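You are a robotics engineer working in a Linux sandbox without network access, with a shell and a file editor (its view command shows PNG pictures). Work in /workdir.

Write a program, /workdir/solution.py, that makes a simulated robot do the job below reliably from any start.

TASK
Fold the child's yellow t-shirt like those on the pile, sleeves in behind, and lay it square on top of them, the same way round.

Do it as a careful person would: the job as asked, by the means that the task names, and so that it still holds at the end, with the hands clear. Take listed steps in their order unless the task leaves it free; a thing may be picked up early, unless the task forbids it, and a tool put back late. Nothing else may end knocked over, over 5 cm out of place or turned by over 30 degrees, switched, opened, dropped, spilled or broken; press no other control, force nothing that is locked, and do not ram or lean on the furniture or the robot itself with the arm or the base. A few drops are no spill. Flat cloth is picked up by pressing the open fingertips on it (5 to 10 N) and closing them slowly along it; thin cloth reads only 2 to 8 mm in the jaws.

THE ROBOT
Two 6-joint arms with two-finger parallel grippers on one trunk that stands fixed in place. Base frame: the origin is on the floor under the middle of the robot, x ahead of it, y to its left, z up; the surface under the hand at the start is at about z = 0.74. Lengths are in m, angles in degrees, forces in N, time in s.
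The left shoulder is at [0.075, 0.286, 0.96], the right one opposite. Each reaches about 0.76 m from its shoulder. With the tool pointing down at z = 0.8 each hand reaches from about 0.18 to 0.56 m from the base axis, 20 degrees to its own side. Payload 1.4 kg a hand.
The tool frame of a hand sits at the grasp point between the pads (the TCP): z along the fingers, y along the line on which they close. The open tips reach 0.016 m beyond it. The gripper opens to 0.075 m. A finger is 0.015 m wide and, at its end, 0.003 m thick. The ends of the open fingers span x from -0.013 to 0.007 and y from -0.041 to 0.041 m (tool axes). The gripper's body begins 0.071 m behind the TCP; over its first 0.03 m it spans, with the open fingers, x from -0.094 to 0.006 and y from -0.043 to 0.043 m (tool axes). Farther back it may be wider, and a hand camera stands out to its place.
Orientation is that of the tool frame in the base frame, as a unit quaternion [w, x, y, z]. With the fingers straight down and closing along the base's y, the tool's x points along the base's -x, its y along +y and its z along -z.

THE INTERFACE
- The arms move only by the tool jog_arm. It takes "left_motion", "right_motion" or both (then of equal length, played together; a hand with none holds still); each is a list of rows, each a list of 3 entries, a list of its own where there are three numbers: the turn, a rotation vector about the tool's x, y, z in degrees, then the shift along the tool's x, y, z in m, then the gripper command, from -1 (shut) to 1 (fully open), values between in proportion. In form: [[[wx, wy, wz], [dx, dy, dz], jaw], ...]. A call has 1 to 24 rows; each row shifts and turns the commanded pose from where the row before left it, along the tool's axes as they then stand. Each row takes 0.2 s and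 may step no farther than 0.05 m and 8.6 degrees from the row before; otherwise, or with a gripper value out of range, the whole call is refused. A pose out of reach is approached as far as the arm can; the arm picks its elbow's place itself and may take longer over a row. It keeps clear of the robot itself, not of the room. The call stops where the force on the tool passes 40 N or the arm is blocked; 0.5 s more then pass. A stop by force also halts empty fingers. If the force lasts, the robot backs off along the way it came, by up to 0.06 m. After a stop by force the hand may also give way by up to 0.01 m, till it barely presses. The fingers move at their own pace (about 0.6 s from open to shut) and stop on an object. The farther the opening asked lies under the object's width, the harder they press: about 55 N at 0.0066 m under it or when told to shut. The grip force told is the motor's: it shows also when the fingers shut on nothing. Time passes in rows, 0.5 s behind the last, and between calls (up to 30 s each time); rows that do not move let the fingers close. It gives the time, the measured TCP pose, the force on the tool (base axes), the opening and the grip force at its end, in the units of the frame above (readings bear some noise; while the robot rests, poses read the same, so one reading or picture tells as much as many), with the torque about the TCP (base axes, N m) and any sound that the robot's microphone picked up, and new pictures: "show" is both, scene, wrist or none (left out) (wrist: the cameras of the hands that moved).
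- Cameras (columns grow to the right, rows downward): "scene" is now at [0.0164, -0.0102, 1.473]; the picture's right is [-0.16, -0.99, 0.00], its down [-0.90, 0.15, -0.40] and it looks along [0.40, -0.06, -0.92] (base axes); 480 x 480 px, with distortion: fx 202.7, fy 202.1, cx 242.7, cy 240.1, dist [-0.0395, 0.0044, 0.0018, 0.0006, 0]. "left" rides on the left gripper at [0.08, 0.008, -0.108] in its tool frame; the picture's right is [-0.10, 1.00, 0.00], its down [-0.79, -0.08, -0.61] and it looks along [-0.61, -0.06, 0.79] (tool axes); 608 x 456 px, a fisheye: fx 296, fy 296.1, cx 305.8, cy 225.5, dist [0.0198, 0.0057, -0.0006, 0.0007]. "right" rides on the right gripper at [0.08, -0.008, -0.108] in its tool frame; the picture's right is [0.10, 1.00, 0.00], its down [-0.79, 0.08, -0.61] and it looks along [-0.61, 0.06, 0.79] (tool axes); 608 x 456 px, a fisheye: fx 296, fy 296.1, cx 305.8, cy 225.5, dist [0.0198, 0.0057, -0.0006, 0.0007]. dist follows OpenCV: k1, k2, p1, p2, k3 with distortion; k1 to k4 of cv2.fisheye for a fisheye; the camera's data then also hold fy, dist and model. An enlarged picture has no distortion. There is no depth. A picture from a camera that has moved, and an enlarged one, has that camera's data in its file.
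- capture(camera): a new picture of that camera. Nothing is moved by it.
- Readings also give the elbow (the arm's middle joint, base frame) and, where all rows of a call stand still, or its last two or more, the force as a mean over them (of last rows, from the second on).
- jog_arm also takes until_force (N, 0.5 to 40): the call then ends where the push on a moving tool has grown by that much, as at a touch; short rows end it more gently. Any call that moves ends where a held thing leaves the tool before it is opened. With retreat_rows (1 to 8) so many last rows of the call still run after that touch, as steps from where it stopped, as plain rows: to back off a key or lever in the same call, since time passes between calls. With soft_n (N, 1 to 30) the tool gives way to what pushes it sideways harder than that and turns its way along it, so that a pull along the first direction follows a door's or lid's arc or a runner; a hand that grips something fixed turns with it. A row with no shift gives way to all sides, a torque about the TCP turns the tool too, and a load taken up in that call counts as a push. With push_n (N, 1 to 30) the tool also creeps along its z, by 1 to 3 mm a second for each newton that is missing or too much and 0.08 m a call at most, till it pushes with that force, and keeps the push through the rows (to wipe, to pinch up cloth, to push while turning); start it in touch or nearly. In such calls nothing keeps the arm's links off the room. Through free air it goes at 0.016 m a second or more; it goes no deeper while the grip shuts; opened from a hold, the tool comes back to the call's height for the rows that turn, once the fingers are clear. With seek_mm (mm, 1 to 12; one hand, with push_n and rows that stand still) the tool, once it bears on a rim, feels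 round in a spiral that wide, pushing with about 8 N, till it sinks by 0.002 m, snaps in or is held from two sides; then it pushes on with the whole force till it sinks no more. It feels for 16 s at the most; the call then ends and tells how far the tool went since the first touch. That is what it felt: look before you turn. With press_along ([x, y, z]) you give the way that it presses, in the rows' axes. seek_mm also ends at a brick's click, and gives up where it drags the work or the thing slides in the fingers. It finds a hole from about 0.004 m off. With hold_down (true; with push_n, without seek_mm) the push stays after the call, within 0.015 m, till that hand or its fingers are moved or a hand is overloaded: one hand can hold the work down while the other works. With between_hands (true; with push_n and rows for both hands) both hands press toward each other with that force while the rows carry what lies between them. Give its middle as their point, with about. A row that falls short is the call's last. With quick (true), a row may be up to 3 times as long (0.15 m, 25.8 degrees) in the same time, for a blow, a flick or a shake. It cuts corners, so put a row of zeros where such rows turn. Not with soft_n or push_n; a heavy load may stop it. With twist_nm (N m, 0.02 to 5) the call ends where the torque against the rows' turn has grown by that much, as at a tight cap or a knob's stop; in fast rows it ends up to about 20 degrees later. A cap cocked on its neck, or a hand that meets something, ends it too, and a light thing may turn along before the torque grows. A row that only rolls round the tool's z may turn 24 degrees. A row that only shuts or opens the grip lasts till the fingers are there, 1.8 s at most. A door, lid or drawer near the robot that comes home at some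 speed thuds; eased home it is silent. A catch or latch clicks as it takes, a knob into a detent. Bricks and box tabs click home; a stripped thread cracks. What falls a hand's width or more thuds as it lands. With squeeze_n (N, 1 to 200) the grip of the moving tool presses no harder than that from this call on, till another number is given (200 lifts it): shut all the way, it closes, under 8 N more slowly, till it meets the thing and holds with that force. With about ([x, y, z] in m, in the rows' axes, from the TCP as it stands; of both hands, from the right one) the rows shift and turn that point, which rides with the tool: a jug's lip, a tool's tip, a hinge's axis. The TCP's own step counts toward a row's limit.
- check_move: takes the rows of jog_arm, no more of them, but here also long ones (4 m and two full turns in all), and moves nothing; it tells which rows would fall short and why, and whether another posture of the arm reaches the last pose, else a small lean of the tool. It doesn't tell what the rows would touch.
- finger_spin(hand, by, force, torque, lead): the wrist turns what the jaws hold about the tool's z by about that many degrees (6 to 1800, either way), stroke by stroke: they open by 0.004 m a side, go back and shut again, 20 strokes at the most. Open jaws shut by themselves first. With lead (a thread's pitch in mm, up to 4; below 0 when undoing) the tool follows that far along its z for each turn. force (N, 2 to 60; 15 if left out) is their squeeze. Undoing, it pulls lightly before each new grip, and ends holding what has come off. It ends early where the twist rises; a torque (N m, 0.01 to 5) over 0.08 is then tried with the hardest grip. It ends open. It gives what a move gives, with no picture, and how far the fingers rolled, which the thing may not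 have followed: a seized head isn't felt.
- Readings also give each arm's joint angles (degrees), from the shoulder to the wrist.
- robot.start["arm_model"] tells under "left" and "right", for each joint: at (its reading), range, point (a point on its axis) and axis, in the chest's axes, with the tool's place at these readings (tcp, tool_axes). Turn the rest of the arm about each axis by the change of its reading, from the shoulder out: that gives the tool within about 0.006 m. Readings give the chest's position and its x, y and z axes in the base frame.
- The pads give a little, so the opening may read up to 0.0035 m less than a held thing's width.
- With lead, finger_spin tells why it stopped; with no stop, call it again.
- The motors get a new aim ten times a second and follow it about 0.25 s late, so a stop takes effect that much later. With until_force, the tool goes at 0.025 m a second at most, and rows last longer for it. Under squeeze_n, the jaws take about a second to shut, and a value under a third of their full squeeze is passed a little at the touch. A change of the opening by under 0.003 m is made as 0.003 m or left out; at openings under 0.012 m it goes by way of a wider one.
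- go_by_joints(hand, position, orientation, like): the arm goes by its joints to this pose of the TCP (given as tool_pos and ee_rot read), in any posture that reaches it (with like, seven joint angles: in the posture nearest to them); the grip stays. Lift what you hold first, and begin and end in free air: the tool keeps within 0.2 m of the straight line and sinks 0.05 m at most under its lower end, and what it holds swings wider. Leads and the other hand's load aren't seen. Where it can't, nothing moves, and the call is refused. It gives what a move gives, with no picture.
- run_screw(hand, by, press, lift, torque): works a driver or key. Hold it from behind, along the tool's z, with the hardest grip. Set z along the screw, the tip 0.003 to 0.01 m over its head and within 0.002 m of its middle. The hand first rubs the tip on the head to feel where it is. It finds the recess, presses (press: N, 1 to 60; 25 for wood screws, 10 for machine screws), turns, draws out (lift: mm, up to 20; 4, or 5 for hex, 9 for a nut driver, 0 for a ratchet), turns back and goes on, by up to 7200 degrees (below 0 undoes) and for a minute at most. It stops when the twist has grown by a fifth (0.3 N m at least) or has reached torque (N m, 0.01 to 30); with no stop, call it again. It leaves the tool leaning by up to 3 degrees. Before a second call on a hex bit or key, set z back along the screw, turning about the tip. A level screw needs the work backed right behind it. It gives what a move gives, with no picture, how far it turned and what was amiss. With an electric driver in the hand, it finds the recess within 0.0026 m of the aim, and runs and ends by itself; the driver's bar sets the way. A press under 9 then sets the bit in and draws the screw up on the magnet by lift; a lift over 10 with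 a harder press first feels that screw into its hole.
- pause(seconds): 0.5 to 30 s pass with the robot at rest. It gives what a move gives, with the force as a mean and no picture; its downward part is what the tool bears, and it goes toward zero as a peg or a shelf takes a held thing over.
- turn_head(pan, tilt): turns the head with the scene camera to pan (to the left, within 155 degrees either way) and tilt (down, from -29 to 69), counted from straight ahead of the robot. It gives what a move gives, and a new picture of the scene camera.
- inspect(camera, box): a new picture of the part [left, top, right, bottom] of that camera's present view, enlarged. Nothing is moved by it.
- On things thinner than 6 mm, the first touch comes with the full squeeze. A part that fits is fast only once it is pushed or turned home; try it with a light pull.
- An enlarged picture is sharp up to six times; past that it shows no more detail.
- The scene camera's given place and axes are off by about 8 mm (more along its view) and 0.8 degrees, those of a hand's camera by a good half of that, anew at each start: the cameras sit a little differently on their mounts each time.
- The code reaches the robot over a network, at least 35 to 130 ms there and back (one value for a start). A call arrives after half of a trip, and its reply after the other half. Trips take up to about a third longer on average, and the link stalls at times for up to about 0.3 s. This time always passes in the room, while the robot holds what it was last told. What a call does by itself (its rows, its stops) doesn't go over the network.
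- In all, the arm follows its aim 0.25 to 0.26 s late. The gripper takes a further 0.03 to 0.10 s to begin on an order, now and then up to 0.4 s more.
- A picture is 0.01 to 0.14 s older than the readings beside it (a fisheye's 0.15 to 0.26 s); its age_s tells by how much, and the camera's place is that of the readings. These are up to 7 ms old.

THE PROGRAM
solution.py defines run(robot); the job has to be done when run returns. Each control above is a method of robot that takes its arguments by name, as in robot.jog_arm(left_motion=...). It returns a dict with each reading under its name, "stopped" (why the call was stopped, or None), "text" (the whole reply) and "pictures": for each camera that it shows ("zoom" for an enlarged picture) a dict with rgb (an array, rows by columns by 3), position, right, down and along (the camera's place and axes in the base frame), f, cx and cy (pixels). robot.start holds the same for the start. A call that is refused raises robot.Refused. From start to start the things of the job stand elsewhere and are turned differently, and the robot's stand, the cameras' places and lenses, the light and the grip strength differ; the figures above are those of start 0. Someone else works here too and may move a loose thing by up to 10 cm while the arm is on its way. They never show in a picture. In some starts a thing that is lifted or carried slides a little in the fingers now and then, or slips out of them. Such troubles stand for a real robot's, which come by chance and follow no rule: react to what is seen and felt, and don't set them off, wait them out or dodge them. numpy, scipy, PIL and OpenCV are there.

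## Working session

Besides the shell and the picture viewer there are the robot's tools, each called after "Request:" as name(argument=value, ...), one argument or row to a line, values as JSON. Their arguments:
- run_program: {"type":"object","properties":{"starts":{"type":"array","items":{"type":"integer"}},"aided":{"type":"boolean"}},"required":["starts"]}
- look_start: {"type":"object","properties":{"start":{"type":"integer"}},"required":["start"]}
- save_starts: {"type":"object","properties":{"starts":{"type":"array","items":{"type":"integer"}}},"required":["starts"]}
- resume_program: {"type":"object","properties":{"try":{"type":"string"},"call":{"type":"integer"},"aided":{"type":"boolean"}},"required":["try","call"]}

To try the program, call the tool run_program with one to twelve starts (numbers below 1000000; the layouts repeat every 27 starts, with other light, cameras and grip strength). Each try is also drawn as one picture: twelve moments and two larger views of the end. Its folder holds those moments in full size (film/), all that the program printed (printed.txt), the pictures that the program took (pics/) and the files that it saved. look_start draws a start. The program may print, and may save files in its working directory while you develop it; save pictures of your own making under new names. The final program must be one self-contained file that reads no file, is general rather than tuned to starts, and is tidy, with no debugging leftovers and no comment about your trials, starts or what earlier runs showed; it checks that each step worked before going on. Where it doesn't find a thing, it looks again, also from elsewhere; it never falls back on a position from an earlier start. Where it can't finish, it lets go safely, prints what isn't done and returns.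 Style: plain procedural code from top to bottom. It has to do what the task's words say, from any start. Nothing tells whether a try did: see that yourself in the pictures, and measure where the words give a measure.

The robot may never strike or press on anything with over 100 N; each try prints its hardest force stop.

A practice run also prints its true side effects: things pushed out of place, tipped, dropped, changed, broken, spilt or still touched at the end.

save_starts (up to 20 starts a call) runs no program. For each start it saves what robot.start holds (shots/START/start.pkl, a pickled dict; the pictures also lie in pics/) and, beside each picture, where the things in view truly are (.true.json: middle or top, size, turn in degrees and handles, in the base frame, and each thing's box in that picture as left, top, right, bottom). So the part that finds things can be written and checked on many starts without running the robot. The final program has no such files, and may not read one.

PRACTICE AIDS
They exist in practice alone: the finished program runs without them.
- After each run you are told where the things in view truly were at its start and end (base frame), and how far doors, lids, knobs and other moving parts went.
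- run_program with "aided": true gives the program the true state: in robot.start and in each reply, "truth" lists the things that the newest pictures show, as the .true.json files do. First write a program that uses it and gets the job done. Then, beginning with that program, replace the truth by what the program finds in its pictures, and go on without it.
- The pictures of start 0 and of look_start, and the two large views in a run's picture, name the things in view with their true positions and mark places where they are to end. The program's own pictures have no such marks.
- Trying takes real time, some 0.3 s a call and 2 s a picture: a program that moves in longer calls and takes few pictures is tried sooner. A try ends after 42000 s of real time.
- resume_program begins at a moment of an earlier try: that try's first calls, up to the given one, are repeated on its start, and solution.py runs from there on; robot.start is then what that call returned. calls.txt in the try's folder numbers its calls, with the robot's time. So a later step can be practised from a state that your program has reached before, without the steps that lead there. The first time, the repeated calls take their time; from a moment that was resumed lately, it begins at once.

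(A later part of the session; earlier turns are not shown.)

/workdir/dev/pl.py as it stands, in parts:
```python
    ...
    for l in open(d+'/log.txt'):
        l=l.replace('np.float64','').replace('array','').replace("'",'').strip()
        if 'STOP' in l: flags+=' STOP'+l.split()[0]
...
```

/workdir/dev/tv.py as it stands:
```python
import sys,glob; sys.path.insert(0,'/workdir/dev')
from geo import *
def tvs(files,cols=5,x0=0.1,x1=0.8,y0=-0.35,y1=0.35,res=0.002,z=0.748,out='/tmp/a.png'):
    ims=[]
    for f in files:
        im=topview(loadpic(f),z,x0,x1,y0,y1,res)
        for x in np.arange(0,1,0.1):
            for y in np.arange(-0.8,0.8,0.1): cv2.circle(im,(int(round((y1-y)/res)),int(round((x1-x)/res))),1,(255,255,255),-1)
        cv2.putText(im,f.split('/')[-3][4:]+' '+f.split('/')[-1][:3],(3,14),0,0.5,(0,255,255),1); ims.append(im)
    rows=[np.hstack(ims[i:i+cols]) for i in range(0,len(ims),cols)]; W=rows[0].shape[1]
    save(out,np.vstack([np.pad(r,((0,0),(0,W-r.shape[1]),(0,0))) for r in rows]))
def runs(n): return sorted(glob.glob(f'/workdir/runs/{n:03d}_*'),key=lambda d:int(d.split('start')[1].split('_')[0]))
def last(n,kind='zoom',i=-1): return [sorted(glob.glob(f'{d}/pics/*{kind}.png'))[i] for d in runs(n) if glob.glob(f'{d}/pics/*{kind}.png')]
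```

View /tmp/a.png

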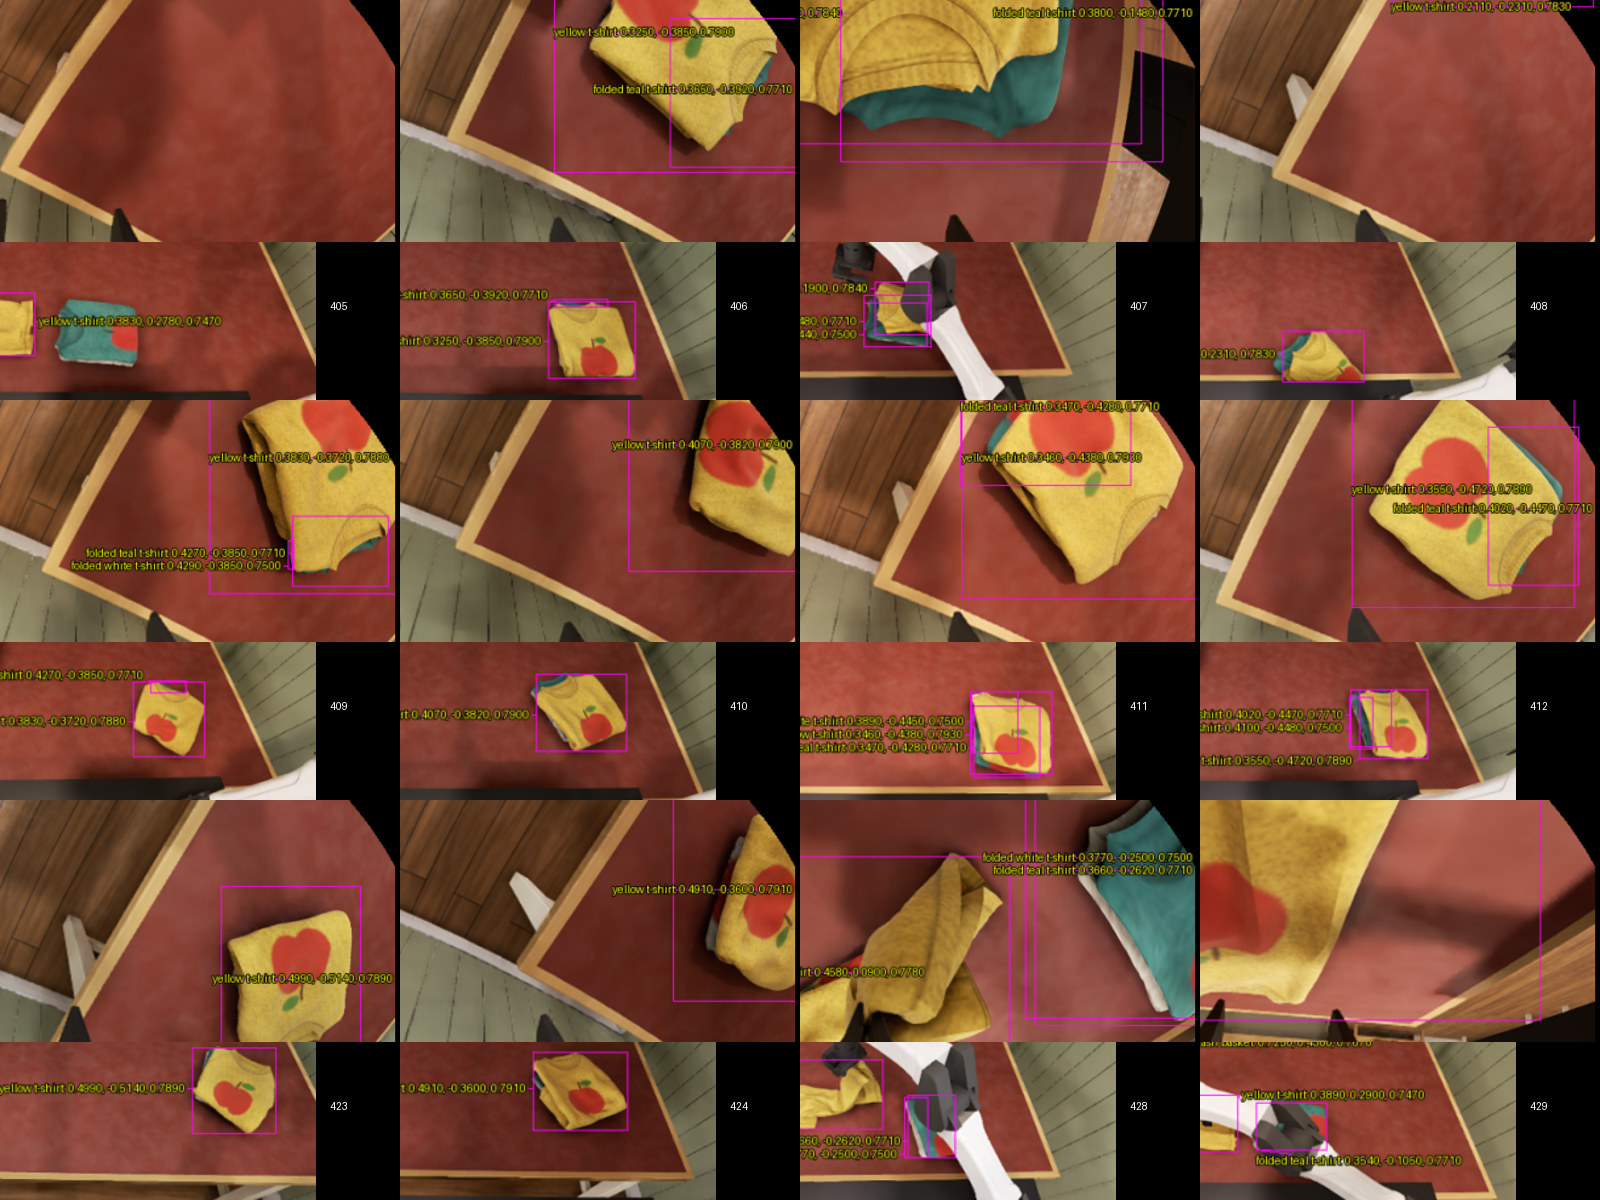

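```bash
cd /workdir; cat dev/pl.py; for s in 406 409 410 412 423 424; do echo == $s; awk '/fold_onto_pile/{f=1} f' runs/035_start$s/log.txt | grep -E "^   > (hand_error|push_pile|look_at_pile)|FAIL|END" | sed -e 's/array//g; s/np.float64//g' | cut -c5-170 | tail -n +5 | head -40; done
```

```text
import sys,re,glob
from tv import runs
for d in runs(int(sys.argv[1])):
    if len(sys.argv)>2 and d.split('start')[1] not in sys.argv[2:]: continue
    print('==',d.split('/')[-1]); fit=''; flags=''
    for l in open(d+'/log.txt'):
        l=l.replace('np.float64','').replace('array','').replace("'",'').strip()
        if 'STOP' in l: flags+=' STOP'+l.split()[0]
        if 'TEXT' in l: flags+=' short'
        if '> hand_error' in l: fit=re.sub(r'\s+',' ',re.sub(r'[(),]','',l[14:]))[:64]
        if '> push_pile' in l: print('  ',re.sub(r'[(,] ',' ',l[13:-1]).replace('made ',''),fit.split(' ',1)[1],flags,end=' '); flags=''
        if '> look_at_pile' in l: print(re.sub(r'\s+',' ',re.sub(r'[(),]','',l[15:]).replace('err ntdeg','E')))
        if 'BROUGHT' in l or 'Unfinished' in l and 'raise' not in l or l.startswith('END'): print('  ',l,flags)
== 406
 look_at_pile [ 0.35  -0.159 83.318]
 hand_error ('right', 'ok', (([  0., -28.,  -3.]), ([ 6.6,  1.4, -0.8]), ([0.78, 1.25])))
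 push_pile ('made', 'rFw(6,-0)@180/5/9.7+3')
 look_at_pile (([ 0.288, -0.242, 53.515]), 'err n,t,deg', ([ 12., -17.]), (7.9))
 hand_error ('right', 'ok', (([ 3., -3., -5.]), ([-1.3, -1.9, -0.1]), ([0.98, 1.17])))
 push_pile ('made', 'rF(6,38)@0/-5/4.2-2')
 look_at_pile (([ 0.301, -0.208, 69.844]), 'err n,t,deg', ([-5.,  6.]), (2.4))
 hand_error ('right', 'ok', (([ 8., -4., -7.]), ([-1.1,  1.3, -1.6]), ([0.81, 1.06])))
 push_pile ('made', 'rF(6,38)@0/2/6.7-0')
 look_at_pile (([ 0.334, -0.156, 67.942]), 'err n,t,deg', ([ -5., -10.]), (5.5))
 hand_error ('right', 'ok', (([ -4., -23.,  -3.]), ([5.3, 0.4, 0.1]), ([0.82, 0.98])))
 push_pile ('made', 'rFw(6,-0)@180/5/6.0+2')
 look_at_pile (([ 0.289, -0.209, 43.961]), 'err n,t,deg', ([11., -7.]), (-0.7))
 hand_error ('right', 'ok', (([ -4., -16.,  -5.]), ([ 6.6,  2.7, -0.5]), ([0.97, 0.88])))
 push_pile ('made', 'rFw(6,-0)@90/7/1.9-3')
 look_at_pile (([ 0.272, -0.187, 33.006]), 'err n,t,deg', ([ 8., -0.]), (-1.1))
 hand_error ('right', 'ok', (([-21., -22., -15.]), ([ 1. , -5. ,  0.2]), ([0.81, 1.11])))
 push_pile ('made', 'rF(6,-38)@270/5/4.7-6')
 look_at_pile (([ 0.278, -0.218, 12.54 ]), 'err n,t,deg', ([-16., -10.]), (-2.8))
 hand_error ('right', 'ok', (([ -5., -21.,  -7.]), ([ 0.2, -1.3, -1.8]), ([0.78, 1.2 ])))
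 push_pile ('made', 'rF(6,-38)@270/-2/8.1+0')
 look_at_pile (([ 0.303, -0.285, 28.771]), 'err n,t,deg', ([-9.,  3.]), (4.1))
 hand_error ('right', 'ok', (([ -7., -27.,  -5.]), ([ 4.2,  0.7, -0.2]), ([0.79, 1.49])))
 push_pile ('made', 'rF(6,-38)@270/0/5.4+4')
 look_at_pile (([ 0.322, -0.329, 27.095]), 'err n,t,deg', ([-6., -4.]), (-1.7))
 hand_error ('right', 'ok', (([-11., -28.,  -6.]), ([6. , 1.4, 0.8]), ([0.75, 1.15])))
 push_pile ('made', 'rFw(6,-0)@270/5/7.4+6')
 look_at_pile (([ 0.32 , -0.381, -5.987]), 'err n,t,deg', ([-19., -19.]), (-5.5))
 hand_error ('right', 'ok', (([  2.,  -3., -14.]), ([-1.4,  3.8, -2.5]), ([0.85, 1.36])))
 push_pile ('made', 'rFw(6,-0)@90/-7/4.2+14')
 look_at_pile (([ 0.32 , -0.325, 31.64 ]), 'err n,t,deg', ([13., -8.]), (15.8))
 hand_error ('right', 'ok', (([ -7., -29.,  -2.]), ([5.2, 3.2, 1.3]), ([0.87, 1.28])))
 push_pile ('made', 'rFw(6,-0)@270/5/8.1+8')
 look_at_pile (([ 0.316, -0.381, -4.343]), 'err n,t,deg', ([-22., -27.]), (-5.7))
 hand_error ('right', 'ok', (([ 3., -3., -5.]), ([ 1.1,  2. , -1.5]), ([0.92, 0.98])))
 push_pile ('made', 'rFw(6,-0)@90/3/4.7+15')
 look_at_pile (([  0.327,  -0.321, -16.142]), 'err n,t,deg', ([14.,  1.]), (-1.2))
 hand_error ('right', 'ok', (([ -3.,   5., -19.]), ([-6.2,  0.8, -0.4]), ([0.73, 1.17])))
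 push_pile ('made', 'rFw(6,-0)@90/-7/4.2+9')
 look_at_pile (([ 0.333, -0.278, 16.313]), 'err n,t,deg', ([ 1., -3.]), (10.6))
== 409
 look_at_pile [ 0.383 -0.171 86.985]
 hand_error ('right', 'ok', (([ 16., -40.,   4.]), ([10.7,  2.6,  5.3]), ([0.8 , 1.22])))
 push_pile ('made', 'rFw(6,-0)@180/5/8.9+7')
 look_at_pile (([ 0.337, -0.263, 63.413]), 'err n,t,deg', ([18., -6.]), (11.5))
 hand_error ('right', 'ok', (([ 18., -13.,  -6.]), ([-3.6, -2.9,  4.6]), ([0.83, 1.15])))
 push_pile ('made', 'rF(6,38)@0/2/6.0-0')
 look_at_pile (([ 0.367, -0.23 , 57.655]), 'err n,t,deg', ([-15.,  -9.]), (4.3))
 hand_error ('right', 'ok', (([  9., -27.,   0.]), ([5.4, 0.6, 7.4]), ([0.76, 1.11])))
 push_pile ('made', 'rF(6,-20)@270/7/4.2+6')
 look_at_pile (([ 0.385, -0.261, 22.18 ]), 'err n,t,deg', ([ -5., -11.]), (-14.4))
 hand_error ('right', 'ok', (([ 11., -35.,  -3.]), ([6.2, 0.2, 7.1]), ([0.91, 1.1 ])))
 push_pile ('made', 'rFw(6,-0)@270/1/13.4+8')
 look_at_pile (([ 0.401, -0.377,  2.652]), 'err n,t,deg', ([-16., -21.]), (-9.9))
 hand_error ('right', 'ok', (([ 11., -36.,  -3.]), ([6.1, 0.4, 8.5]), ([0.88, 1.35])))
 push_pile ('hindered', 'rFw(6,-0)@270/-1/10.6+14')
 look_at_pile (([ 0.401, -0.377,  2.639]), 'err n,t,deg', ([-106.,    7.]), (-7.6))
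 hand_error ('right', 'ok', (([  9., -37.,  -3.]), ([ 5. , -1. ,  8.8]), ([0.89, 1.12])))
 push_pile ('made', 'rFw(6,-0)@270/-6/3.6+14')
 look_at_pile (([ 0.411, -0.413, 13.362]), 'err n,t,deg', ([1., 3.]), (-5.0))
 hand_error ('right', 'ok', (([  9., -43.,  -1.]), ([10.8, -0. ,  7.1]), ([0.8 , 1.33])))
 push_pile ('made', 'rFw(6,-0)@270/7/4.7+14')
 look_at_pile (([  0.406,  -0.439, -27.823]), 'err n,t,deg', ([-19., -11.]), (-17.2))
 hand_error ('right', 'BAD', (([ 11.,   5., -11.]), ([-12.4,  -0.9,   7.1]), ([0.81, 0.78])))
 push_pile ('unseen', 'rFw(6,-0)@90/-6/4.2+15')
 look_at_pile (([  0.406,  -0.439, -27.643]), 'err n,t,deg', ([-41.,   6.]), (-17.9))
 hand_error ('right', 'ok', (([  9.,   4., -11.]), ([-11.6,  -1.8,   7.1]), ([0.81, 0.82])))
 push_pile ('made', 'rFw(6,-0)@90/-6/4.2+15')
 look_at_pile (([ 0.414, -0.405, -7.501]), 'err n,t,deg', ([-6.,  5.]), (2.1))
 hand_error ('right', 'ok', (([ 11., -36.,  -3.]), ([6.9, 0.6, 8.6]), ([0.84, 1.3 ])))
 push_pile ('hindered', 'rFw(6,-0)@270/1/4.2+15')
 look_at_pile (([ 0.414, -0.405, -7.536]), 'err n,t,deg', ([-42.,  -1.]), (3.0))
 hand_error ('right', 'ok', (([  8., -40.,  -3.]), ([ 9.7, -1.4,  6.5]), ([0.74, 1.18])))
 push_pile ('made', 'rFw(6,-0)@270/6/2.3+15')
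 look_at_pile (([  0.408,  -0.42 , -27.882]), 'err n,t,deg', ([-7., -4.]), (-10.5))
 hand_error ('right', 'ok', (([ 12.,   2., -12.]), ([-10.9,   0.1,   6.3]), ([0.82, 0.91])))
 push_pile ('made', 'rFw(6,-0)@90/-6/10.6+15')
 look_at_pile (([ 0.406, -0.321, 19.078]), 'err n,t,deg', ([-0., 12.]), (1.2))
 hand_error ('right', 'ok', (([ 12., -39.,  -0.]), ([ 5.6, -0.5,  7.8]), ([0.93, 1.27])))
 push_pile ('made', 'rFw(6,-0)@270/-4/3.6+15')
 look_at_pile (([ 0.42 , -0.347, 27.599]), 'err n,t,deg', ([-6.,  3.]), (-2.0))
== 410
 look_at_pile [ 0.369 -0.155 86.04 ]
 hand_error ('right', 'BAD', (([ 26., -34., -10.]), ([19.8,  2.2,  2.5]), ([0.85, 1.46])))
 push_pile ('unseen', 'rFw(6,-0)@180/5/8.1-0')
 look_at_pile (([ 0.369, -0.155, 86.073]), 'err n,t,deg', ([-78., -21.]), (30.7))
 hand_error ('right', 'ok', (([11.,  6., -7.]), ([ 0.2, -4.5, -1.4]), ([0.58, 1.49])))
 push_pile ('made', 'rFw(6,-0)@180/5/8.1-0')
 look_at_pile (([ 0.332, -0.249, 57.047]), 'err n,t,deg', ([21.,  2.]), (1.6))
 hand_error ('right', 'ok', (([ -3.,  -5., -15.]), ([ 3.5, -6.8,  2.8]), ([0.81, 1.17])))
 push_pile ('made', 'rF(6,-38)@270/7/4.2-8')
 look_at_pile (([ 0.346, -0.278, 29.924]), 'err n,t,deg', ([ -9., -13.]), (-5.4))
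 hand_error ('right', 'ok', (([  8.,  -9., -13.]), ([ 4.8, -5.3,  2.5]), ([0.61, 1.04])))
 push_pile ('made', 'rFw(6,-0)@270/1/13.4-4')
 look_at_pile (([ 0.378, -0.388, 10.58 ]), 'err n,t,deg', ([-19., -19.]), (-9.4))
 hand_error ('right', 'ok', (([ 10., -14., -17.]), ([ 0.3, -1.8, -0. ]), ([0.86, 0.89])))
 push_pile ('made', 'rFw(6,-0)@90/7/6.7+3')
 look_at_pile (([  0.38 ,  -0.308, -23.108]), 'err n,t,deg', ([11., 11.]), (1.0))
 hand_error ('right', 'ok', (([  9.,  -1., -31.]), ([-6.7, -1.5,  0.7]), ([0.89, 0.97])))
 push_pile ('made', 'rFw(6,-0)@90/-7/8.1-1')
 look_at_pile (([ 0.391, -0.233, 17.507]), 'err n,t,deg', ([-7., -7.]), (-1.7))
 hand_error ('right', 'ok', (([ 16.,  -5., -11.]), ([ 3.3, -0.7,  2.5]), ([0.85, 1.08])))
 push_pile ('made', 'rFw(6,-0)@270/0/16.5+2')
 look_at_pile (([ 0.425, -0.387,  7.15 ]), 'err n,t,deg', ([ -8., -14.]), (-10.4))
 hand_error ('right', 'ok', (([ 13.,  -7., -23.]), ([-4. , -2.8,  1. ]), ([0.86, 1.02])))
 push_pile ('made', 'rFw(6,-0)@90/-3/3.2+5')
 look_at_pile (([ 0.426, -0.351, 12.652]), 'err n,t,deg', ([ 3., -7.]), (-1.5))
 hand_error ('right', 'ok', (([17., -9., -5.]), ([ 0.5, -0.7,  3. ]), ([0.8 , 1.17])))
 push_pile ('made', 'rFw(6,-0)@270/-4/3.6+4')
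 look_at_pile (([ 0.436, -0.375, 19.695]), 'err n,t,deg', ([-10.,   2.]), (-3.8))
349.7 3789
== 412
 look_at_pile [ 0.386 -0.156 82.995]
 hand_error ('right', 'ok', (([ 27., -10.,   1.]), ([2.9, 9.3, 4.1]), ([0.91, 1.09])))
 push_pile ('hindered', 'rFw(6,-0)@180/4/11.5+0')
 look_at_pile (([ 0.408, -0.223, 70.947]), 'err n,t,deg', ([-74.,  26.]), (25.3))
 hand_error ('right', 'ok', (([ 19., -16.,  -1.]), ([6.6, 2.4, 3. ]), ([0.87, 1.19])))
 push_pile ('made', 'rFw(6,-0)@90/7/4.7+0')
 look_at_pile (([ 0.342, -0.198, 48.531]), 'err n,t,deg', ([19., 17.]), (2.5))
 hand_error ('right', 'ok', (([ 16., -24.,   5.]), ([8.3, 7. , 2.7]), ([0.84, 1.8 ])))
 push_pile ('made', 'rF(6,-20)@270/7/5.4-7')
 look_at_pile (([ 0.358, -0.224, 14.513]), 'err n,t,deg', ([-21.,  -7.]), (-5.9))
 hand_error ('right', 'ok', (([ 14., -29.,   4.]), ([8.5, 4.9, 4.4]), ([0.78, 1.15])))
 push_pile ('made', 'rFw(6,-0)@270/1/17.6+1')
 look_at_pile (([ 0.372, -0.377, -6.679]), 'err n,t,deg', ([-22., -10.]), (-8.0))
 hand_error ('right', 'ok', (([  8., -27.,  11.]), ([10.3,  4.3,  4.6]), ([0.7 , 1.27])))
 push_pile ('made', 'rFw(6,-0)@270/-2/9.7+10')
 look_at_pile (([ 0.376, -0.462,  3.791]), 'err n,t,deg', ([-12.,   5.]), (-4.1))
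296.2 3589
== 423
 look_at_pile [ 0.391 -0.172 91.004]
 hand_error ('right', 'BAD', (([ 20., -36.,  -3.]), ([12.9,  8. ,  3.2]), ([0.88, 1.04])))
 push_pile ('unseen', 'rFw(6,-0)@180/5/6.7+1')
 look_at_pile (([ 0.391, -0.171, 91.034]), 'err n,t,deg', ([-65., -15.]), (25.9))
 hand_error ('right', 'BAD', (([ 23., -40.,  -1.]), ([13.6,  9.4,  3.9]), ([0.92, 1.09])))
 push_pile ('hindered', 'rFw(6,-0)@180/5/6.7+1')
 look_at_pile (([ 0.385, -0.17 , 85.814]), 'err n,t,deg', ([-63., -21.]), (20.7))
 hand_error ('right', 'ok', (([23.,  3., -3.]), ([-1. ,  0.3, -0.5]), ([0.86, 1.26])))
 push_pile ('made', 'rF(6,38)@0/5/4.7+1')
 look_at_pile (([ 0.392, -0.146, 65.246]), 'err n,t,deg', ([-22.,  -5.]), (-2.1))
 hand_error ('right', 'BAD', (([ 21., -37.,   7.]), ([12.7,  6.7,  2.5]), ([0.87, 1.18])))
 push_pile ('unseen', 'rF(6,-20)@270/7/4.2+10')
 look_at_pile (([ 0.393, -0.146, 65.486]), 'err n,t,deg', ([-41.,  -8.]), (21.1))
 hand_error ('right', 'BAD', (([ 20., -37.,   6.]), ([13. ,  6.2,  2.4]), ([0.87, 1.29])))
 push_pile ('made', 'rF(6,-20)@270/7/4.2+10')
 look_at_pile (([ 0.428, -0.198, 25.044]), 'err n,t,deg', ([ 21., -19.]), (-19.6))
 hand_error ('right', 'ok', (([  8., -33.,  -4.]), ([9.6, 2.1, 5.1]), ([0.82, 1.31])))
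 push_pile ('made', 'rFw(6,-0)@270/0/15.4+1')
 look_at_pile (([ 0.473, -0.327, 16.801]), 'err n,t,deg', ([-19., -13.]), (-8.2))
 hand_error ('right', 'BAD', (([  6., -42.,  -4.]), ([14.2,  2.1,  6. ]), ([0.92, 1.43])))
 push_pile ('unseen', 'rFw(6,-0)@270/1/16.5+9')
 look_at_pile (([ 0.473, -0.326, 16.71 ]), 'err n,t,deg', ([-164.,  -17.]), (11.7))
 hand_error ('right', 'BAD', (([  4., -40.,  -6.]), ([14.1,  1.8,  6.3]), ([0.92, 1.28])))
 push_pile ('made', 'rFw(6,-0)@270/1/16.5+9')
 look_at_pile (([ 0.503, -0.509,  1.529]), 'err n,t,deg', ([21., -3.]), (-3.4))
 hand_error ('right', 'BAD', (([ -2., -50.,  -4.]), ([20.9, -1.3,  6.4]), ([0.8 , 1.16])))
 push_pile ('unseen', 'rFw(6,-0)@270/5/3.6+1')
 look_at_pile (([ 0.503, -0.509,  1.781]), 'err n,t,deg', ([-36.,  -4.]), (13.3))
 hand_error ('right', 'BAD', (([ -2., -48.,  -4.]), ([20.9, -1.2,  6.2]), ([0.83, 1.33])))
 push_pile ('made', 'rFw(6,-0)@270/5/3.6+1')
 look_at_pile (([  0.488,  -0.557, -17.293]), 'err n,t,deg', ([14., -9.]), (-6.1))
 hand_error ('right', 'ok', (([  4., -17.,  -8.]), ([ 4.5, -2.2,  4. ]), ([0.85, 0.91])))
 push_pile ('made', 'rF(6,-20)@90/3/4.2-5')
 look_at_pile (([  0.509,  -0.523, -35.867]), 'err n,t,deg', ([-2., -7.]), (-9.6))
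401.0 4187
== 424
 look_at_pile [ 0.385 -0.172 88.587]
 hand_error ('right', 'ok', (([ 4.,  1., -6.]), ([-1.5,  4.6,  5.9]), ([0.86, 1.27])))
 push_pile ('made', 'rFw(6,-0)@180/5/4.2-5')
 look_at_pile (([ 0.339, -0.242, 89.302]), 'err n,t,deg', ([ 39., -30.]), (16.5))
 hand_error ('right', 'ok', (([-2.,  4.,  0.]), ([-2.5,  1.3,  2.6]), ([0.69, 0.96])))
 push_pile ('made', 'rFw(6,-0)@180/3/4.2-5')
 look_at_pile (([ 0.325, -0.297, 80.342]), 'err n,t,deg', ([16., -8.]), (0.0))
 hand_error ('right', 'ok', (([ 13.,  -4., -19.]), ([-0.2,  1.3,  2.3]), ([0.76, 0.69])))
 push_pile ('made', 'rFw(6,-0)@0/1/13.4-8')
 look_at_pile (([ 0.406, -0.211, 43.964]), 'err n,t,deg', ([-21., -56.]), (-22.0))
 hand_error ('right', 'ok', (([  6., -16.,  -8.]), ([1.8, 2.9, 3.6]), ([0.67, 0.99])))
 push_pile ('made', 'rFw(18,-0)@270/1/18.8+0')
 look_at_pile (([ 0.499, -0.345, 22.681]), 'err n,t,deg', ([-24.,  -9.]), (-7.7))
 hand_error ('right', 'ok', (([  5., -13.,  -7.]), ([3. , 4.8, 4. ]), ([0.57, 1.15])))
 push_pile ('made', 'rFw(6,-0)@270/-1/2.7+10')
 look_at_pile (([ 0.504, -0.358, 19.938]), 'err n,t,deg', ([-13.,  -1.]), (-4.7))
298.4 3985
```

```bash
cd /workdir; for s in 412 423 409; do echo == $s; grep -E "^#" runs/035_start$s/log.txt | awk '{n=split($3,a,"<"); key=$3; t=substr($4,3); r=substr($5,6); if (t!="None") print $1,key,t,r}' | awk 'NR%12==0' | cut -c1-100; done | head -60; cat dev/tv.py dev/pk.py
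```

```text
== 412
#15 carry_cloth<fold_sleeves 37.2 1401
#31 push_pile<slide_pile<bring_pile 68.0 1794
#45 push_pile<slide_pile<bring_pile 89.9 1872
#59 stand_aside<slide_pile<bring_pile 114.5 1955
#74 reach_over<shifts_over_pile<fold_onto_pile 140.8 2035
#91 carry_cloth<fold_onto_pile 175.6 2412
#106 push_pile<slide_pile<return_pile 204.6 2898
#120 stand_aside<slide_pile<return_pile 229.3 3172
#135 reach_over<push_pile<slide_pile 257.8 3299
#150 push_pile<slide_pile<return_pile 282.5 3472
== 423
#15 carry_cloth<fold_sleeves 37.7 1323
#31 push_pile<slide_pile<bring_pile 69.0 1779
#45 push_pile<slide_pile<bring_pile 90.1 1851
#59 push_pile<slide_pile<bring_pile 113.2 1942
#74 reach_over<shifts_over_pile<fold_onto_pile 141.9 2036
#91 carry_cloth<fold_onto_pile 182.1 2580
#108 push_pile<slide_pile<return_pile 217.8 2935
#122 push_pile<slide_pile<return_pile 244.3 3183
#138 push_pile<slide_pile<return_pile 277.8 3361
#152 push_pile<slide_pile<return_pile 302.4 3506
#167 reach_over<push_pile<slide_pile 334.1 3683
#182 stand_aside<slide_pile<return_pile 362.9 3906
#198 push_pile<slide_pile<return_pile 389.9 4064
== 409
#15 pinch<take<take_fold_line 30.0 941
#31 push_pile<slide_pile<bring_pile 63.6 1560
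#45 push_pile<slide_pile<bring_pile 85.3 1643
#59 push_pile<slide_pile<bring_pile 108.4 1723
#75 reach_over<take<take_middle 145.7 1825
#91 reach_over<push_pile<slide_pile 177.3 2324
#106 push_pile<slide_pile<return_pile 201.9 2517
#120 push_pile<slide_pile<return_pile 226.6 2791
#134 push_pile<slide_pile<return_pile 251.3 3029
#149 reach_over<push_pile<slide_pile 285.0 3166
#164 push_pile<slide_pile<return_pile 311.0 3290
#180 push_pile<slide_pile<return_pile 338.4 3433
#194 push_pile<slide_pile<return_pile 358.6 3572
#209 reach_over<push_pile<slide_pile 390.2 3700
#224 push_pile<slide_pile<return_pile 414.4 3863
#238 push_pile<slide_pile<return_pile 439.8 4036
#252 push_pile<slide_pile<return_pile 462.4 4188
#267 reach_over<push_pile<slide_pile 493.1 4301
#282 push_pile<slide_pile<return_pile 516.7 4459
#296 push_pile<slide_pile<return_pile 540.6 4656
#310 push_pile<slide_pile<return_pile 564.9 4829
import sys,glob; sys.path.insert(0,'/workdir/dev')
from geo import *
def tvs(files,cols=5,x0=0.1,x1=0.8,y0=-0.35,y1=0.35,res=0.002,z=0.748,out='/tmp/a.png'):
    ims=[]
    for f in files:
        im=topview(loadpic(f),z,x0,x1,y0,y1,res)
        for x in np.arange(0,1,0.1):
            for y in np.arange(-0.8,0.8,0.1): cv2.circle(im,(int(round((y1-y)/res)),int(round((x1-x)/res))),1,(255,255,255),-1)
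        cv2.putText(im,f.split('/')[-3][4:]+' '+f.split('/')[-1][:3],(3,14),0,0.5,(0,255,255),1); ims.append(im)
    rows=[np.hstack(ims[i:i+cols]) for i in range(0,len(ims),cols)]; W=rows[0].shape[1]
    save(out,np.vstack([np.pad(r,((0,0),(0,W-r.shape[1]),(0,0))) for r in rows]))
def runs(n): return sorted(glob.glob(f'/workdir/runs/{n:03d}_*'),key=lambda d:int(d.split('start')[1].split('_')[0]))
def last(n,kind='zoom',i=-1): return [sorted(glob.glob(f'{d}/pics/*{kind}.png'))[i] for d in runs(n) if glob.glob(f'{d}/pics/*{kind}.png')]
import sys,re; sys.path.insert(0,'/workdir/dev')
from tv import *
def zooms(d):
    L=[l for l in open(d+'/log.txt').read().split('\n') if l.startswith('#')]
    Z=sorted(glob.glob(d+'/pics/*zoom.png')); out=[]; k=0; seen=[]
    for l in L:
        if ' inspect ' in l:
            if k<len(Z): out.append((Z[k],l,list(seen)))
            k+=1; seen=[]
        else: seen.append(l)
    return out
if __name__=='__main__':
    n=int(sys.argv[1]); fs=[]
    for d in runs(n):
        z=zooms(d)
        for i,(f,l,seen) in enumerate(z):
            if any('carry_cloth<fold_onto_pile' in s for s in seen): fs.append(f)
    print(fs)
    tvs(fs,4,0.2,0.56,-0.32,0.16,0.001,0.79)
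```

```bash
cd /workdir; for s in 406 409 410 412 423 424; do echo == $s; awk '/shifts_over_pile/{f=1} !f' runs/035_start$s/log.txt | grep -E "^   > (hand_error|push_pile|look_at_pile)|FAIL|END" | sed -e 's/array//g; s/np.float64//g; s/[(),]//g; s/  */ /g' | cut -c3-170 | tr '\n' ' ' | sed 's/ hand_error/\n/g; s/push_pile//g; s/look_at_pile//g' | head -40; echo; done
```

```text
== 406

 'right' 'ok' [ -1. -14. 1.] [-0.9 2.1 -2.6] [1. 0.43] 
 'left' 'ok' [24. -8. 4.] [-0.7 2.3 -3. ] [1. 0.43] 
 'right' 'ok' [-5. 6. -1.] [-0.8 2.9 -2. ] [0.97 0.65]   'made' 'rFw4-0@90/-7/10.6+0'   [ 0.319 -0.307 55.392] 'err ntdeg' [-6. -8.] 4.2 
 'right' 'ok' [-7. 3. -1.] [ 1.6 2. -1.8] [0.98 0.65]   'made' 'rFw-150@0/-4/8.1+2'   [ 0.337 -0.227 84.948] 'err ntdeg' [ 3. 15.] 7.0 
 'right' 'ok' [-7. 1. -0.] [ 1.4 2.4 -2.3] [0.98 0.64]   'made' 'rFw4-0@0/3/5.4+1'   [ 0.349 -0.171 77.437] 'err ntdeg' [ 4. -0.] 4.3 
 'right' 'ok' [-8. 0. 0.] [ 0.4 2.1 -1.7] [0.98 0.76]   'made' 'rFw4-0@0/-5/2.3-0'   [ 0.348 -0.145 91.382] 'err ntdeg' [2. 5.] 6.4 
 'right' 'ok' [ -6. -19. 0.] [ 2. 2.2 -2.3] [1. 0.88]   'made' 'rFw4-0@180/3/3.2-1'   [ 0.345 -0.163 83.968] 'err ntdeg' [-14. -3.] -0.4 
 'right' 'ok' [-9. -2. -1.] [ 1. 2.1 -2. ] [0.98 0.61]   'made' 'rFw4-0@0/3/1.9+4'   [ 0.351 -0.141 81.616] 'err ntdeg' [ 4. -3.] 1.8 
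== 409

 'right' 'ok' [ -7. -23. 5.] [-1.1 -1.3 3. ] [0.99 0.48] 
 'left' 'ok' [11. -2. 0.] [-1.4 4.4 -2.6] [1. 0.47] 
 'right' 'ok' [6. 1. 2.] [-4.6 0.7 3.8] [0.97 0.72]   'made' 'rFw4-0@90/-5/21.2+0'   [ 0.354 -0.277 65.068] 'err ntdeg' [-10. 2.] 3.3 
 'right' 'ok' [ 8. -5. 6.] [-1.9 1.2 3.8] [0.99 0.72]   'made' 'rFw4-0@0/-3/10.6+4'   [ 0.372 -0.179 93.822] 'err ntdeg' [-5. 5.] 5.0 
 'right' 'ok' [ 3. -7. 3.] [-2. 0.3 3.7] [1. 0.62]   'made' 'rFw4-0@0/2/3.2+6'   [ 0.377 -0.15 87.535] 'err ntdeg' [-2. -5.] -1.0 
== 410

 'right' 'ok' [ 7. -3. -7.] [ 1.9 -2. -0.5] [0.96 0.39] 
 'left' 'ok' [19. 3. 3.] [-2.3 3. -1.5] [1. 0.41] 
 'right' 'ok' [ 6. -4. -8.] [-0.1 -1.2 -0.1] [0.98 0.72]   'made' 'rFw4-0@90/7/8.1+0'   [ 0.448 -0.31 -18.153] 'err ntdeg' [ 3. -6.] -0.2 
 'right' 'ok' [ 4. -1. -9.] [-1.3 -2. -0.7] [0.99 0.51]   'made' 'rFw-150@90/-7/18.8-1'   [ 0.359 -0.167 74.337] 'err ntdeg' [5. 0.] -5.0 
 'right' 'ok' [ 8. 1. -7.] [-1.2 -1.7 -0.5] [0.98 0.72]   'made' 'rFw4-0@0/-4/4.2-3'   [ 0.365 -0.133 87.693] 'err ntdeg' [-7. 0.] 2.1 
== 412

 'right' 'ok' [ 12. -11. 4.] [-1.4 1.3 -0. ] [0.99 0.47] 
 'left' 'ok' [19. 17. -6.] [-1.9 6.9 -0.2] [1. 0.44] 
 'right' 'ok' [6. 5. 4.] [ 4. -1. 1.1] [0.96 0.74]   'made' 'rFw4-0@90/2/13.4+0'   [ 0.402 -0.332 -20.111] 'err ntdeg' [4. 8.] -1.0 
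 'right' 'ok' [ 8. 10. 6.] [0.8 3. 0.3] [0.98 0.66]   'made' 'rFw4-0@90/-7/15.4-2'   [ 0.357 -0.196 63.931] 'err ntdeg' [-3. -5.] 3.0 
 'right' 'ok' [3. 4. 7.] [1.2 1.7 0.7] [0.99 0.81]   'made' 'rFw4-0@0/-5/6.0-0'   [ 0.37 -0.14 90.893] 'err ntdeg' [-2. 2.] 4.2 
 'right' 'ok' [0. 1. 4.] [0.6 1.3 0.6] [0.98 0.65]   'made' 'rFw4-0@0/5/0.9+1'   [ 0.374 -0.131 85.284] 'err ntdeg' [ 1. -3.] -2.0 
== 423

 'right' 'ok' [ 3. -7. 5.] [0.4 2.6 0.4] [0.99 0.44] 
 'left' 'ok' [-3. -2. 4.] [ 1.6 -1.8 -1.5] [0.99 0.77] 
 'right' 'ok' [-6. 5. -5.] [0.7 1.4 1.6] [0.95 0.54]   'made' 'rF-15-19@90/-6/10.6+0'   [ 0.508 -0.418 24.632] 'err ntdeg' [6. 6.] -0.0 
 'right' 'ok' [-7. 1. 6.] [3.4 0.8 1.4] [0.99 0.56]   'made' 'rFw-150@90/2/15.4-2'   [ 0.479 -0.27 3.109] 'err ntdeg' [-1. -6.] 0.5 
 'right' 'ok' [-5. 1. 3.] [1.5 1.2 1.2] [0.98 0.45]   'made' 'rFw-150@90/-7/16.5-2'   [ 0.374 -0.181 85.508] 'err ntdeg' [-3. 19.] 0.1 
 'right' 'ok' [-0. 3. 8.] [2.2 1. 0.8] [1. 0.66]   'made' 'rFw4-0@0/-2/3.6-1'   [ 0.374 -0.149 91.763] 'err ntdeg' [-4. 1.] 2.2 
== 424

 'right' 'ok' [-7. -7. -1.] [0.9 0.1 2.3] [0.91 0.33] 
 'left' 'ok' [26. -9. 4.] [-0.8 0.5 -1.2] [1. 0.35] 
 'right' 'ok' [ 1. 5. -7.] [-0.7 2.3 3. ] [0.98 0.52]   'made' 'rFw-150@90/1/12.4+0'   [ 0.49 -0.234 14.747] 'err ntdeg' [ 5. -5.] 0.4 
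 'right' 'ok' [ 1. -1. -8.] [-1.2 1.6 2.5] [0.98 0.46]   'made' 'rFw-150@90/-7/14.4-2'   [ 0.378 -0.153 91.848] 'err ntdeg' [7. 4.] 4.0 
```

```bash
cd /workdir; for s in 409 412 423 407 411 408; do echo == $s; awk '/return_pile/{f=1} f' runs/035_start$s/log.txt | grep -B14 -E "push_pile \('hindered" | grep -E "STOP|TEXT|hindered|^     r" | sed -e 's/array//g; s/np.float64//g; s/  */ /g' | cut -c1-200 | head -24; done
```

```text
== 409
 r p=[ 0.385 -0.295 0.889] F=[2.1, 0.9, 0.6]
 r p=[ 0.377 -0.209 0.777] e=[-0. -4. 3.] rot=[-0. 0. 1.] F=[0.5, 1.0, 0.9] w=75.1
 r p=[ 0.379 -0.206 0.756] e=[ 3. -1. 1.] rot=[-0. -0. 0.] F=[-1.5, -0.1, 4.8] w=75.1
 r p=[ 0.379 -0.212 0.756] e=[ 1. 12. -3.] rot=[ 3. -1. -2.] F=[2.1, 9.0, 10.8] w=75.1
#144 jog_arm push_pile<slide_pile<return_pile t=269.9 real=3120 STOP=stopped in row 4 (right hand): the force on the tool passed its limit at 40 N (the readings are from after the stop); the commanded
 r p=[ 0.38 -0.235 0.758] e=[ 5. 52. -2.] rot=[ 2. -1. -5.] F=[-0.9, -0.5, 1.5] w=75.1
 r p=[ 0.383 -0.206 0.864] e=[ 7. 4. -3.] rot=[ 1. -1. -0.] F=[0.4, 0.6, -1.4] w=75.1
 > push_pile ('hindered', 'rFw(6,-0)@270/-1/10.6+14')
 r p=[ 0.413 -0.321 0.885] F=[0.2, -0.4, 1.2]
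 r p=[ 0.425 -0.238 0.774] e=[-3. -2. -0.] rot=[-0. 1. 1.] F=[-0.8, -0.2, 0.1] w=75.1
 r p=[ 0.43 -0.236 0.757] e=[ 2. -0. 1.] rot=[ 0. -0. 0.] F=[0.0, 0.5, 5.4] w=75.1
 r p=[ 0.428 -0.241 0.757] e=[ 2. 13. -3.] rot=[ 3. -1. -1.] F=[2.5, 8.4, 11.3] w=75.1
#193 jog_arm push_pile<slide_pile<return_pile t=357.2 real=3563 STOP=stopped in row 4 (right hand): the force on the tool passed its limit at 40 N (the readings are from after the stop); the commanded
 r p=[ 0.427 -0.268 0.758] e=[ 5. 47. -2.] rot=[ 2. -0. 2.] F=[-0.3, -1.2, 1.3] w=75.1
 r p=[ 0.438 -0.241 0.864] e=[ 5. 3. -4.] rot=[ 1. -2. -0.] F=[1.0, 1.1, -0.5] w=75.1
 > push_pile ('hindered', 'rFw(6,-0)@270/1/4.2+15')
== 412
 r p=[ 0.4 -0.01 0.787] e=[ -8. -10. 13.] rot=[-3. 1. 1.] F=[-6.3, 3.5, 17.0] w=74.2
#104 jog_arm push_pile<slide_pile<return_pile t=201.9 real=2824 STOP=stopped in row 4 (right hand): the force on the tool changed by as much as was asked; the commanded pose now lies on the row's line
 r p=[ 0.399 -0.011 0.785] e=[ -9. -10. 31.] rot=[-3. 1. 0.] F=[0.1, 4.8, 5.9] w=74.6
 r p=[ 0.4 -0.015 0.78 ] e=[-6. 4. 12.] rot=[-0. -0. -0.] F=[-7.1, 11.3, 22.5] w=74.2
 r p=[ 0.44 -0.093 0.772] e=[19. -0. 3.] rot=[-1. -4. 2.] F=[-4.2, 10.9, 28.4] w=74.6
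#107 jog_arm push_pile<slide_pile<return_pile t=205.7 real=2929 STOP=stopped in row 3 (right hand): the force on the tool passed its limit at 49 N (the readings are from after the stop); the commanded
 r p=[ 0.446 -0.09 0.783] e=[28. 85. 15.] rot=[ 0. -6. 17.] F=[-3.2, 5.6, 17.2] w=74.6
 r p=[ 0.467 -0.073 0.878] e=[ 4. -1. -16.] rot=[-1. 1. 0.] F=[0.8, 0.6, -1.3] w=74.6
 > push_pile ('hindered', 'rFw(6,-0)@180/4/11.5+0')
== 423
 r p=[ 0.427 -0.076 0.894] F=[-2.7, -1.8, 0.1]
 r p=[ 0.424 -0.03 0.787] e=[-5. -5. 13.] rot=[-1. 1. 1.] F=[1.7, 4.0, 18.5] w=74.5
#109 jog_arm push_pile<slide_pile<return_pile t=219.2 real=2979 STOP=stopped in row 4 (right hand): the force on the tool changed by as much as was asked; the commanded pose now lies on the row's line
 r p=[ 0.424 -0.031 0.787] e=[-5. -6. 32.] rot=[-1. 2. 1.] F=[-0.1, -0.4, 6.6] w=74.5
 r p=[ 0.423 -0.036 0.782] e=[-6. 7. 14.] rot=[ 1. 1. -1.] F=[4.2, 8.5, 27.5] w=74.6
#111 jog_arm push_pile<slide_pile<return_pile t=221.4 real=3043 STOP=stopped in row 3 (right hand): the force on the tool passed its limit at 43 N (the readings are from after the stop); the commanded
 r p=[ 0.424 -0.042 0.786] e=[-37. 95. 17.] rot=[ 5. 1. 19.] F=[0.5, 0.1, 14.2] w=74.4
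 r p=[ 0.437 -0.017 0.882] e=[ 3. 3. -14.] rot=[-0. -0. 1.] F=[0.0, 0.3, 0.3] w=74.6
 > push_pile ('hindered', 'rFw(6,-0)@180/5/6.7+1')
== 407
 r p=[ 0.471 -0.072 0.89 ] e=[26. 15. 7.] rot=[ 5. -5. -2.] F=[-4.1, -2.8, -1.6] w=74.9
 r p=[ 0.473 -0.072 0.891] F=[-4.1, -3.0, -1.5]
 r p=[ 0.415 -0.054 0.792] e=[-32. -26. 18.] rot=[-5. 5. 1.] F=[-2.2, 6.8, 21.4] w=74.5
#132 jog_arm push_pile<slide_pile<return_pile t=261.6 real=3041 STOP=stopped in row 5 (right hand): the force on the tool changed by as much as was asked; the commanded pose now lies on the row's line
 r p=[ 0.415 -0.054 0.796] e=[-32. -26. 41.] rot=[-6. 4. 0.] F=[2.0, 5.0, 8.3] w=74.9
#133 jog_arm push_pile<slide_pile<return_pile t=263.0 real=3085 STOP=stopped in row 4 (right hand): the force on the tool passed its limit at 42 N (the readings are from after the stop); the commanded
 r p=[ 0.444 -0.048 0.796] e=[-3. -2. 27.] rot=[-5. -2. -3.] F=[-4.4, -4.6, 4.1] w=74.9
 r p=[ 0.462 -0.027 0.9 ] e=[ 2. 2. -5.] rot=[1. 0. 0.] F=[1.7, 0.9, 0.1] w=74.9
 > push_pile ('hindered', 'rFw(6,-0)@180/5/9.7+1')
 r p=[ 0.508 -0.225 0.886] e=[29. 9. 3.] rot=[ 2. -8. 2.] F=[-3.5, 0.2, -2.0] w=74.9
 r p=[ 0.51 -0.223 0.888] F=[-4.6, -0.1, -2.0]
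 r p=[ 0.443 -0.243 0.799] e=[-45. -1. 25.] rot=[ 1. 7. -0.] F=[7.3, -5.9, 26.9] w=74.5
 r p=[ 0.468 -0.255 0.887] e=[ 5. 3. -21.] rot=[-1. -0. -0.] F=[0.8, -0.3, -0.1] w=74.9
 > push_pile ('hindered', 'rFw(6,-0)@90/8/4.7+1')
== 411
== 408
```

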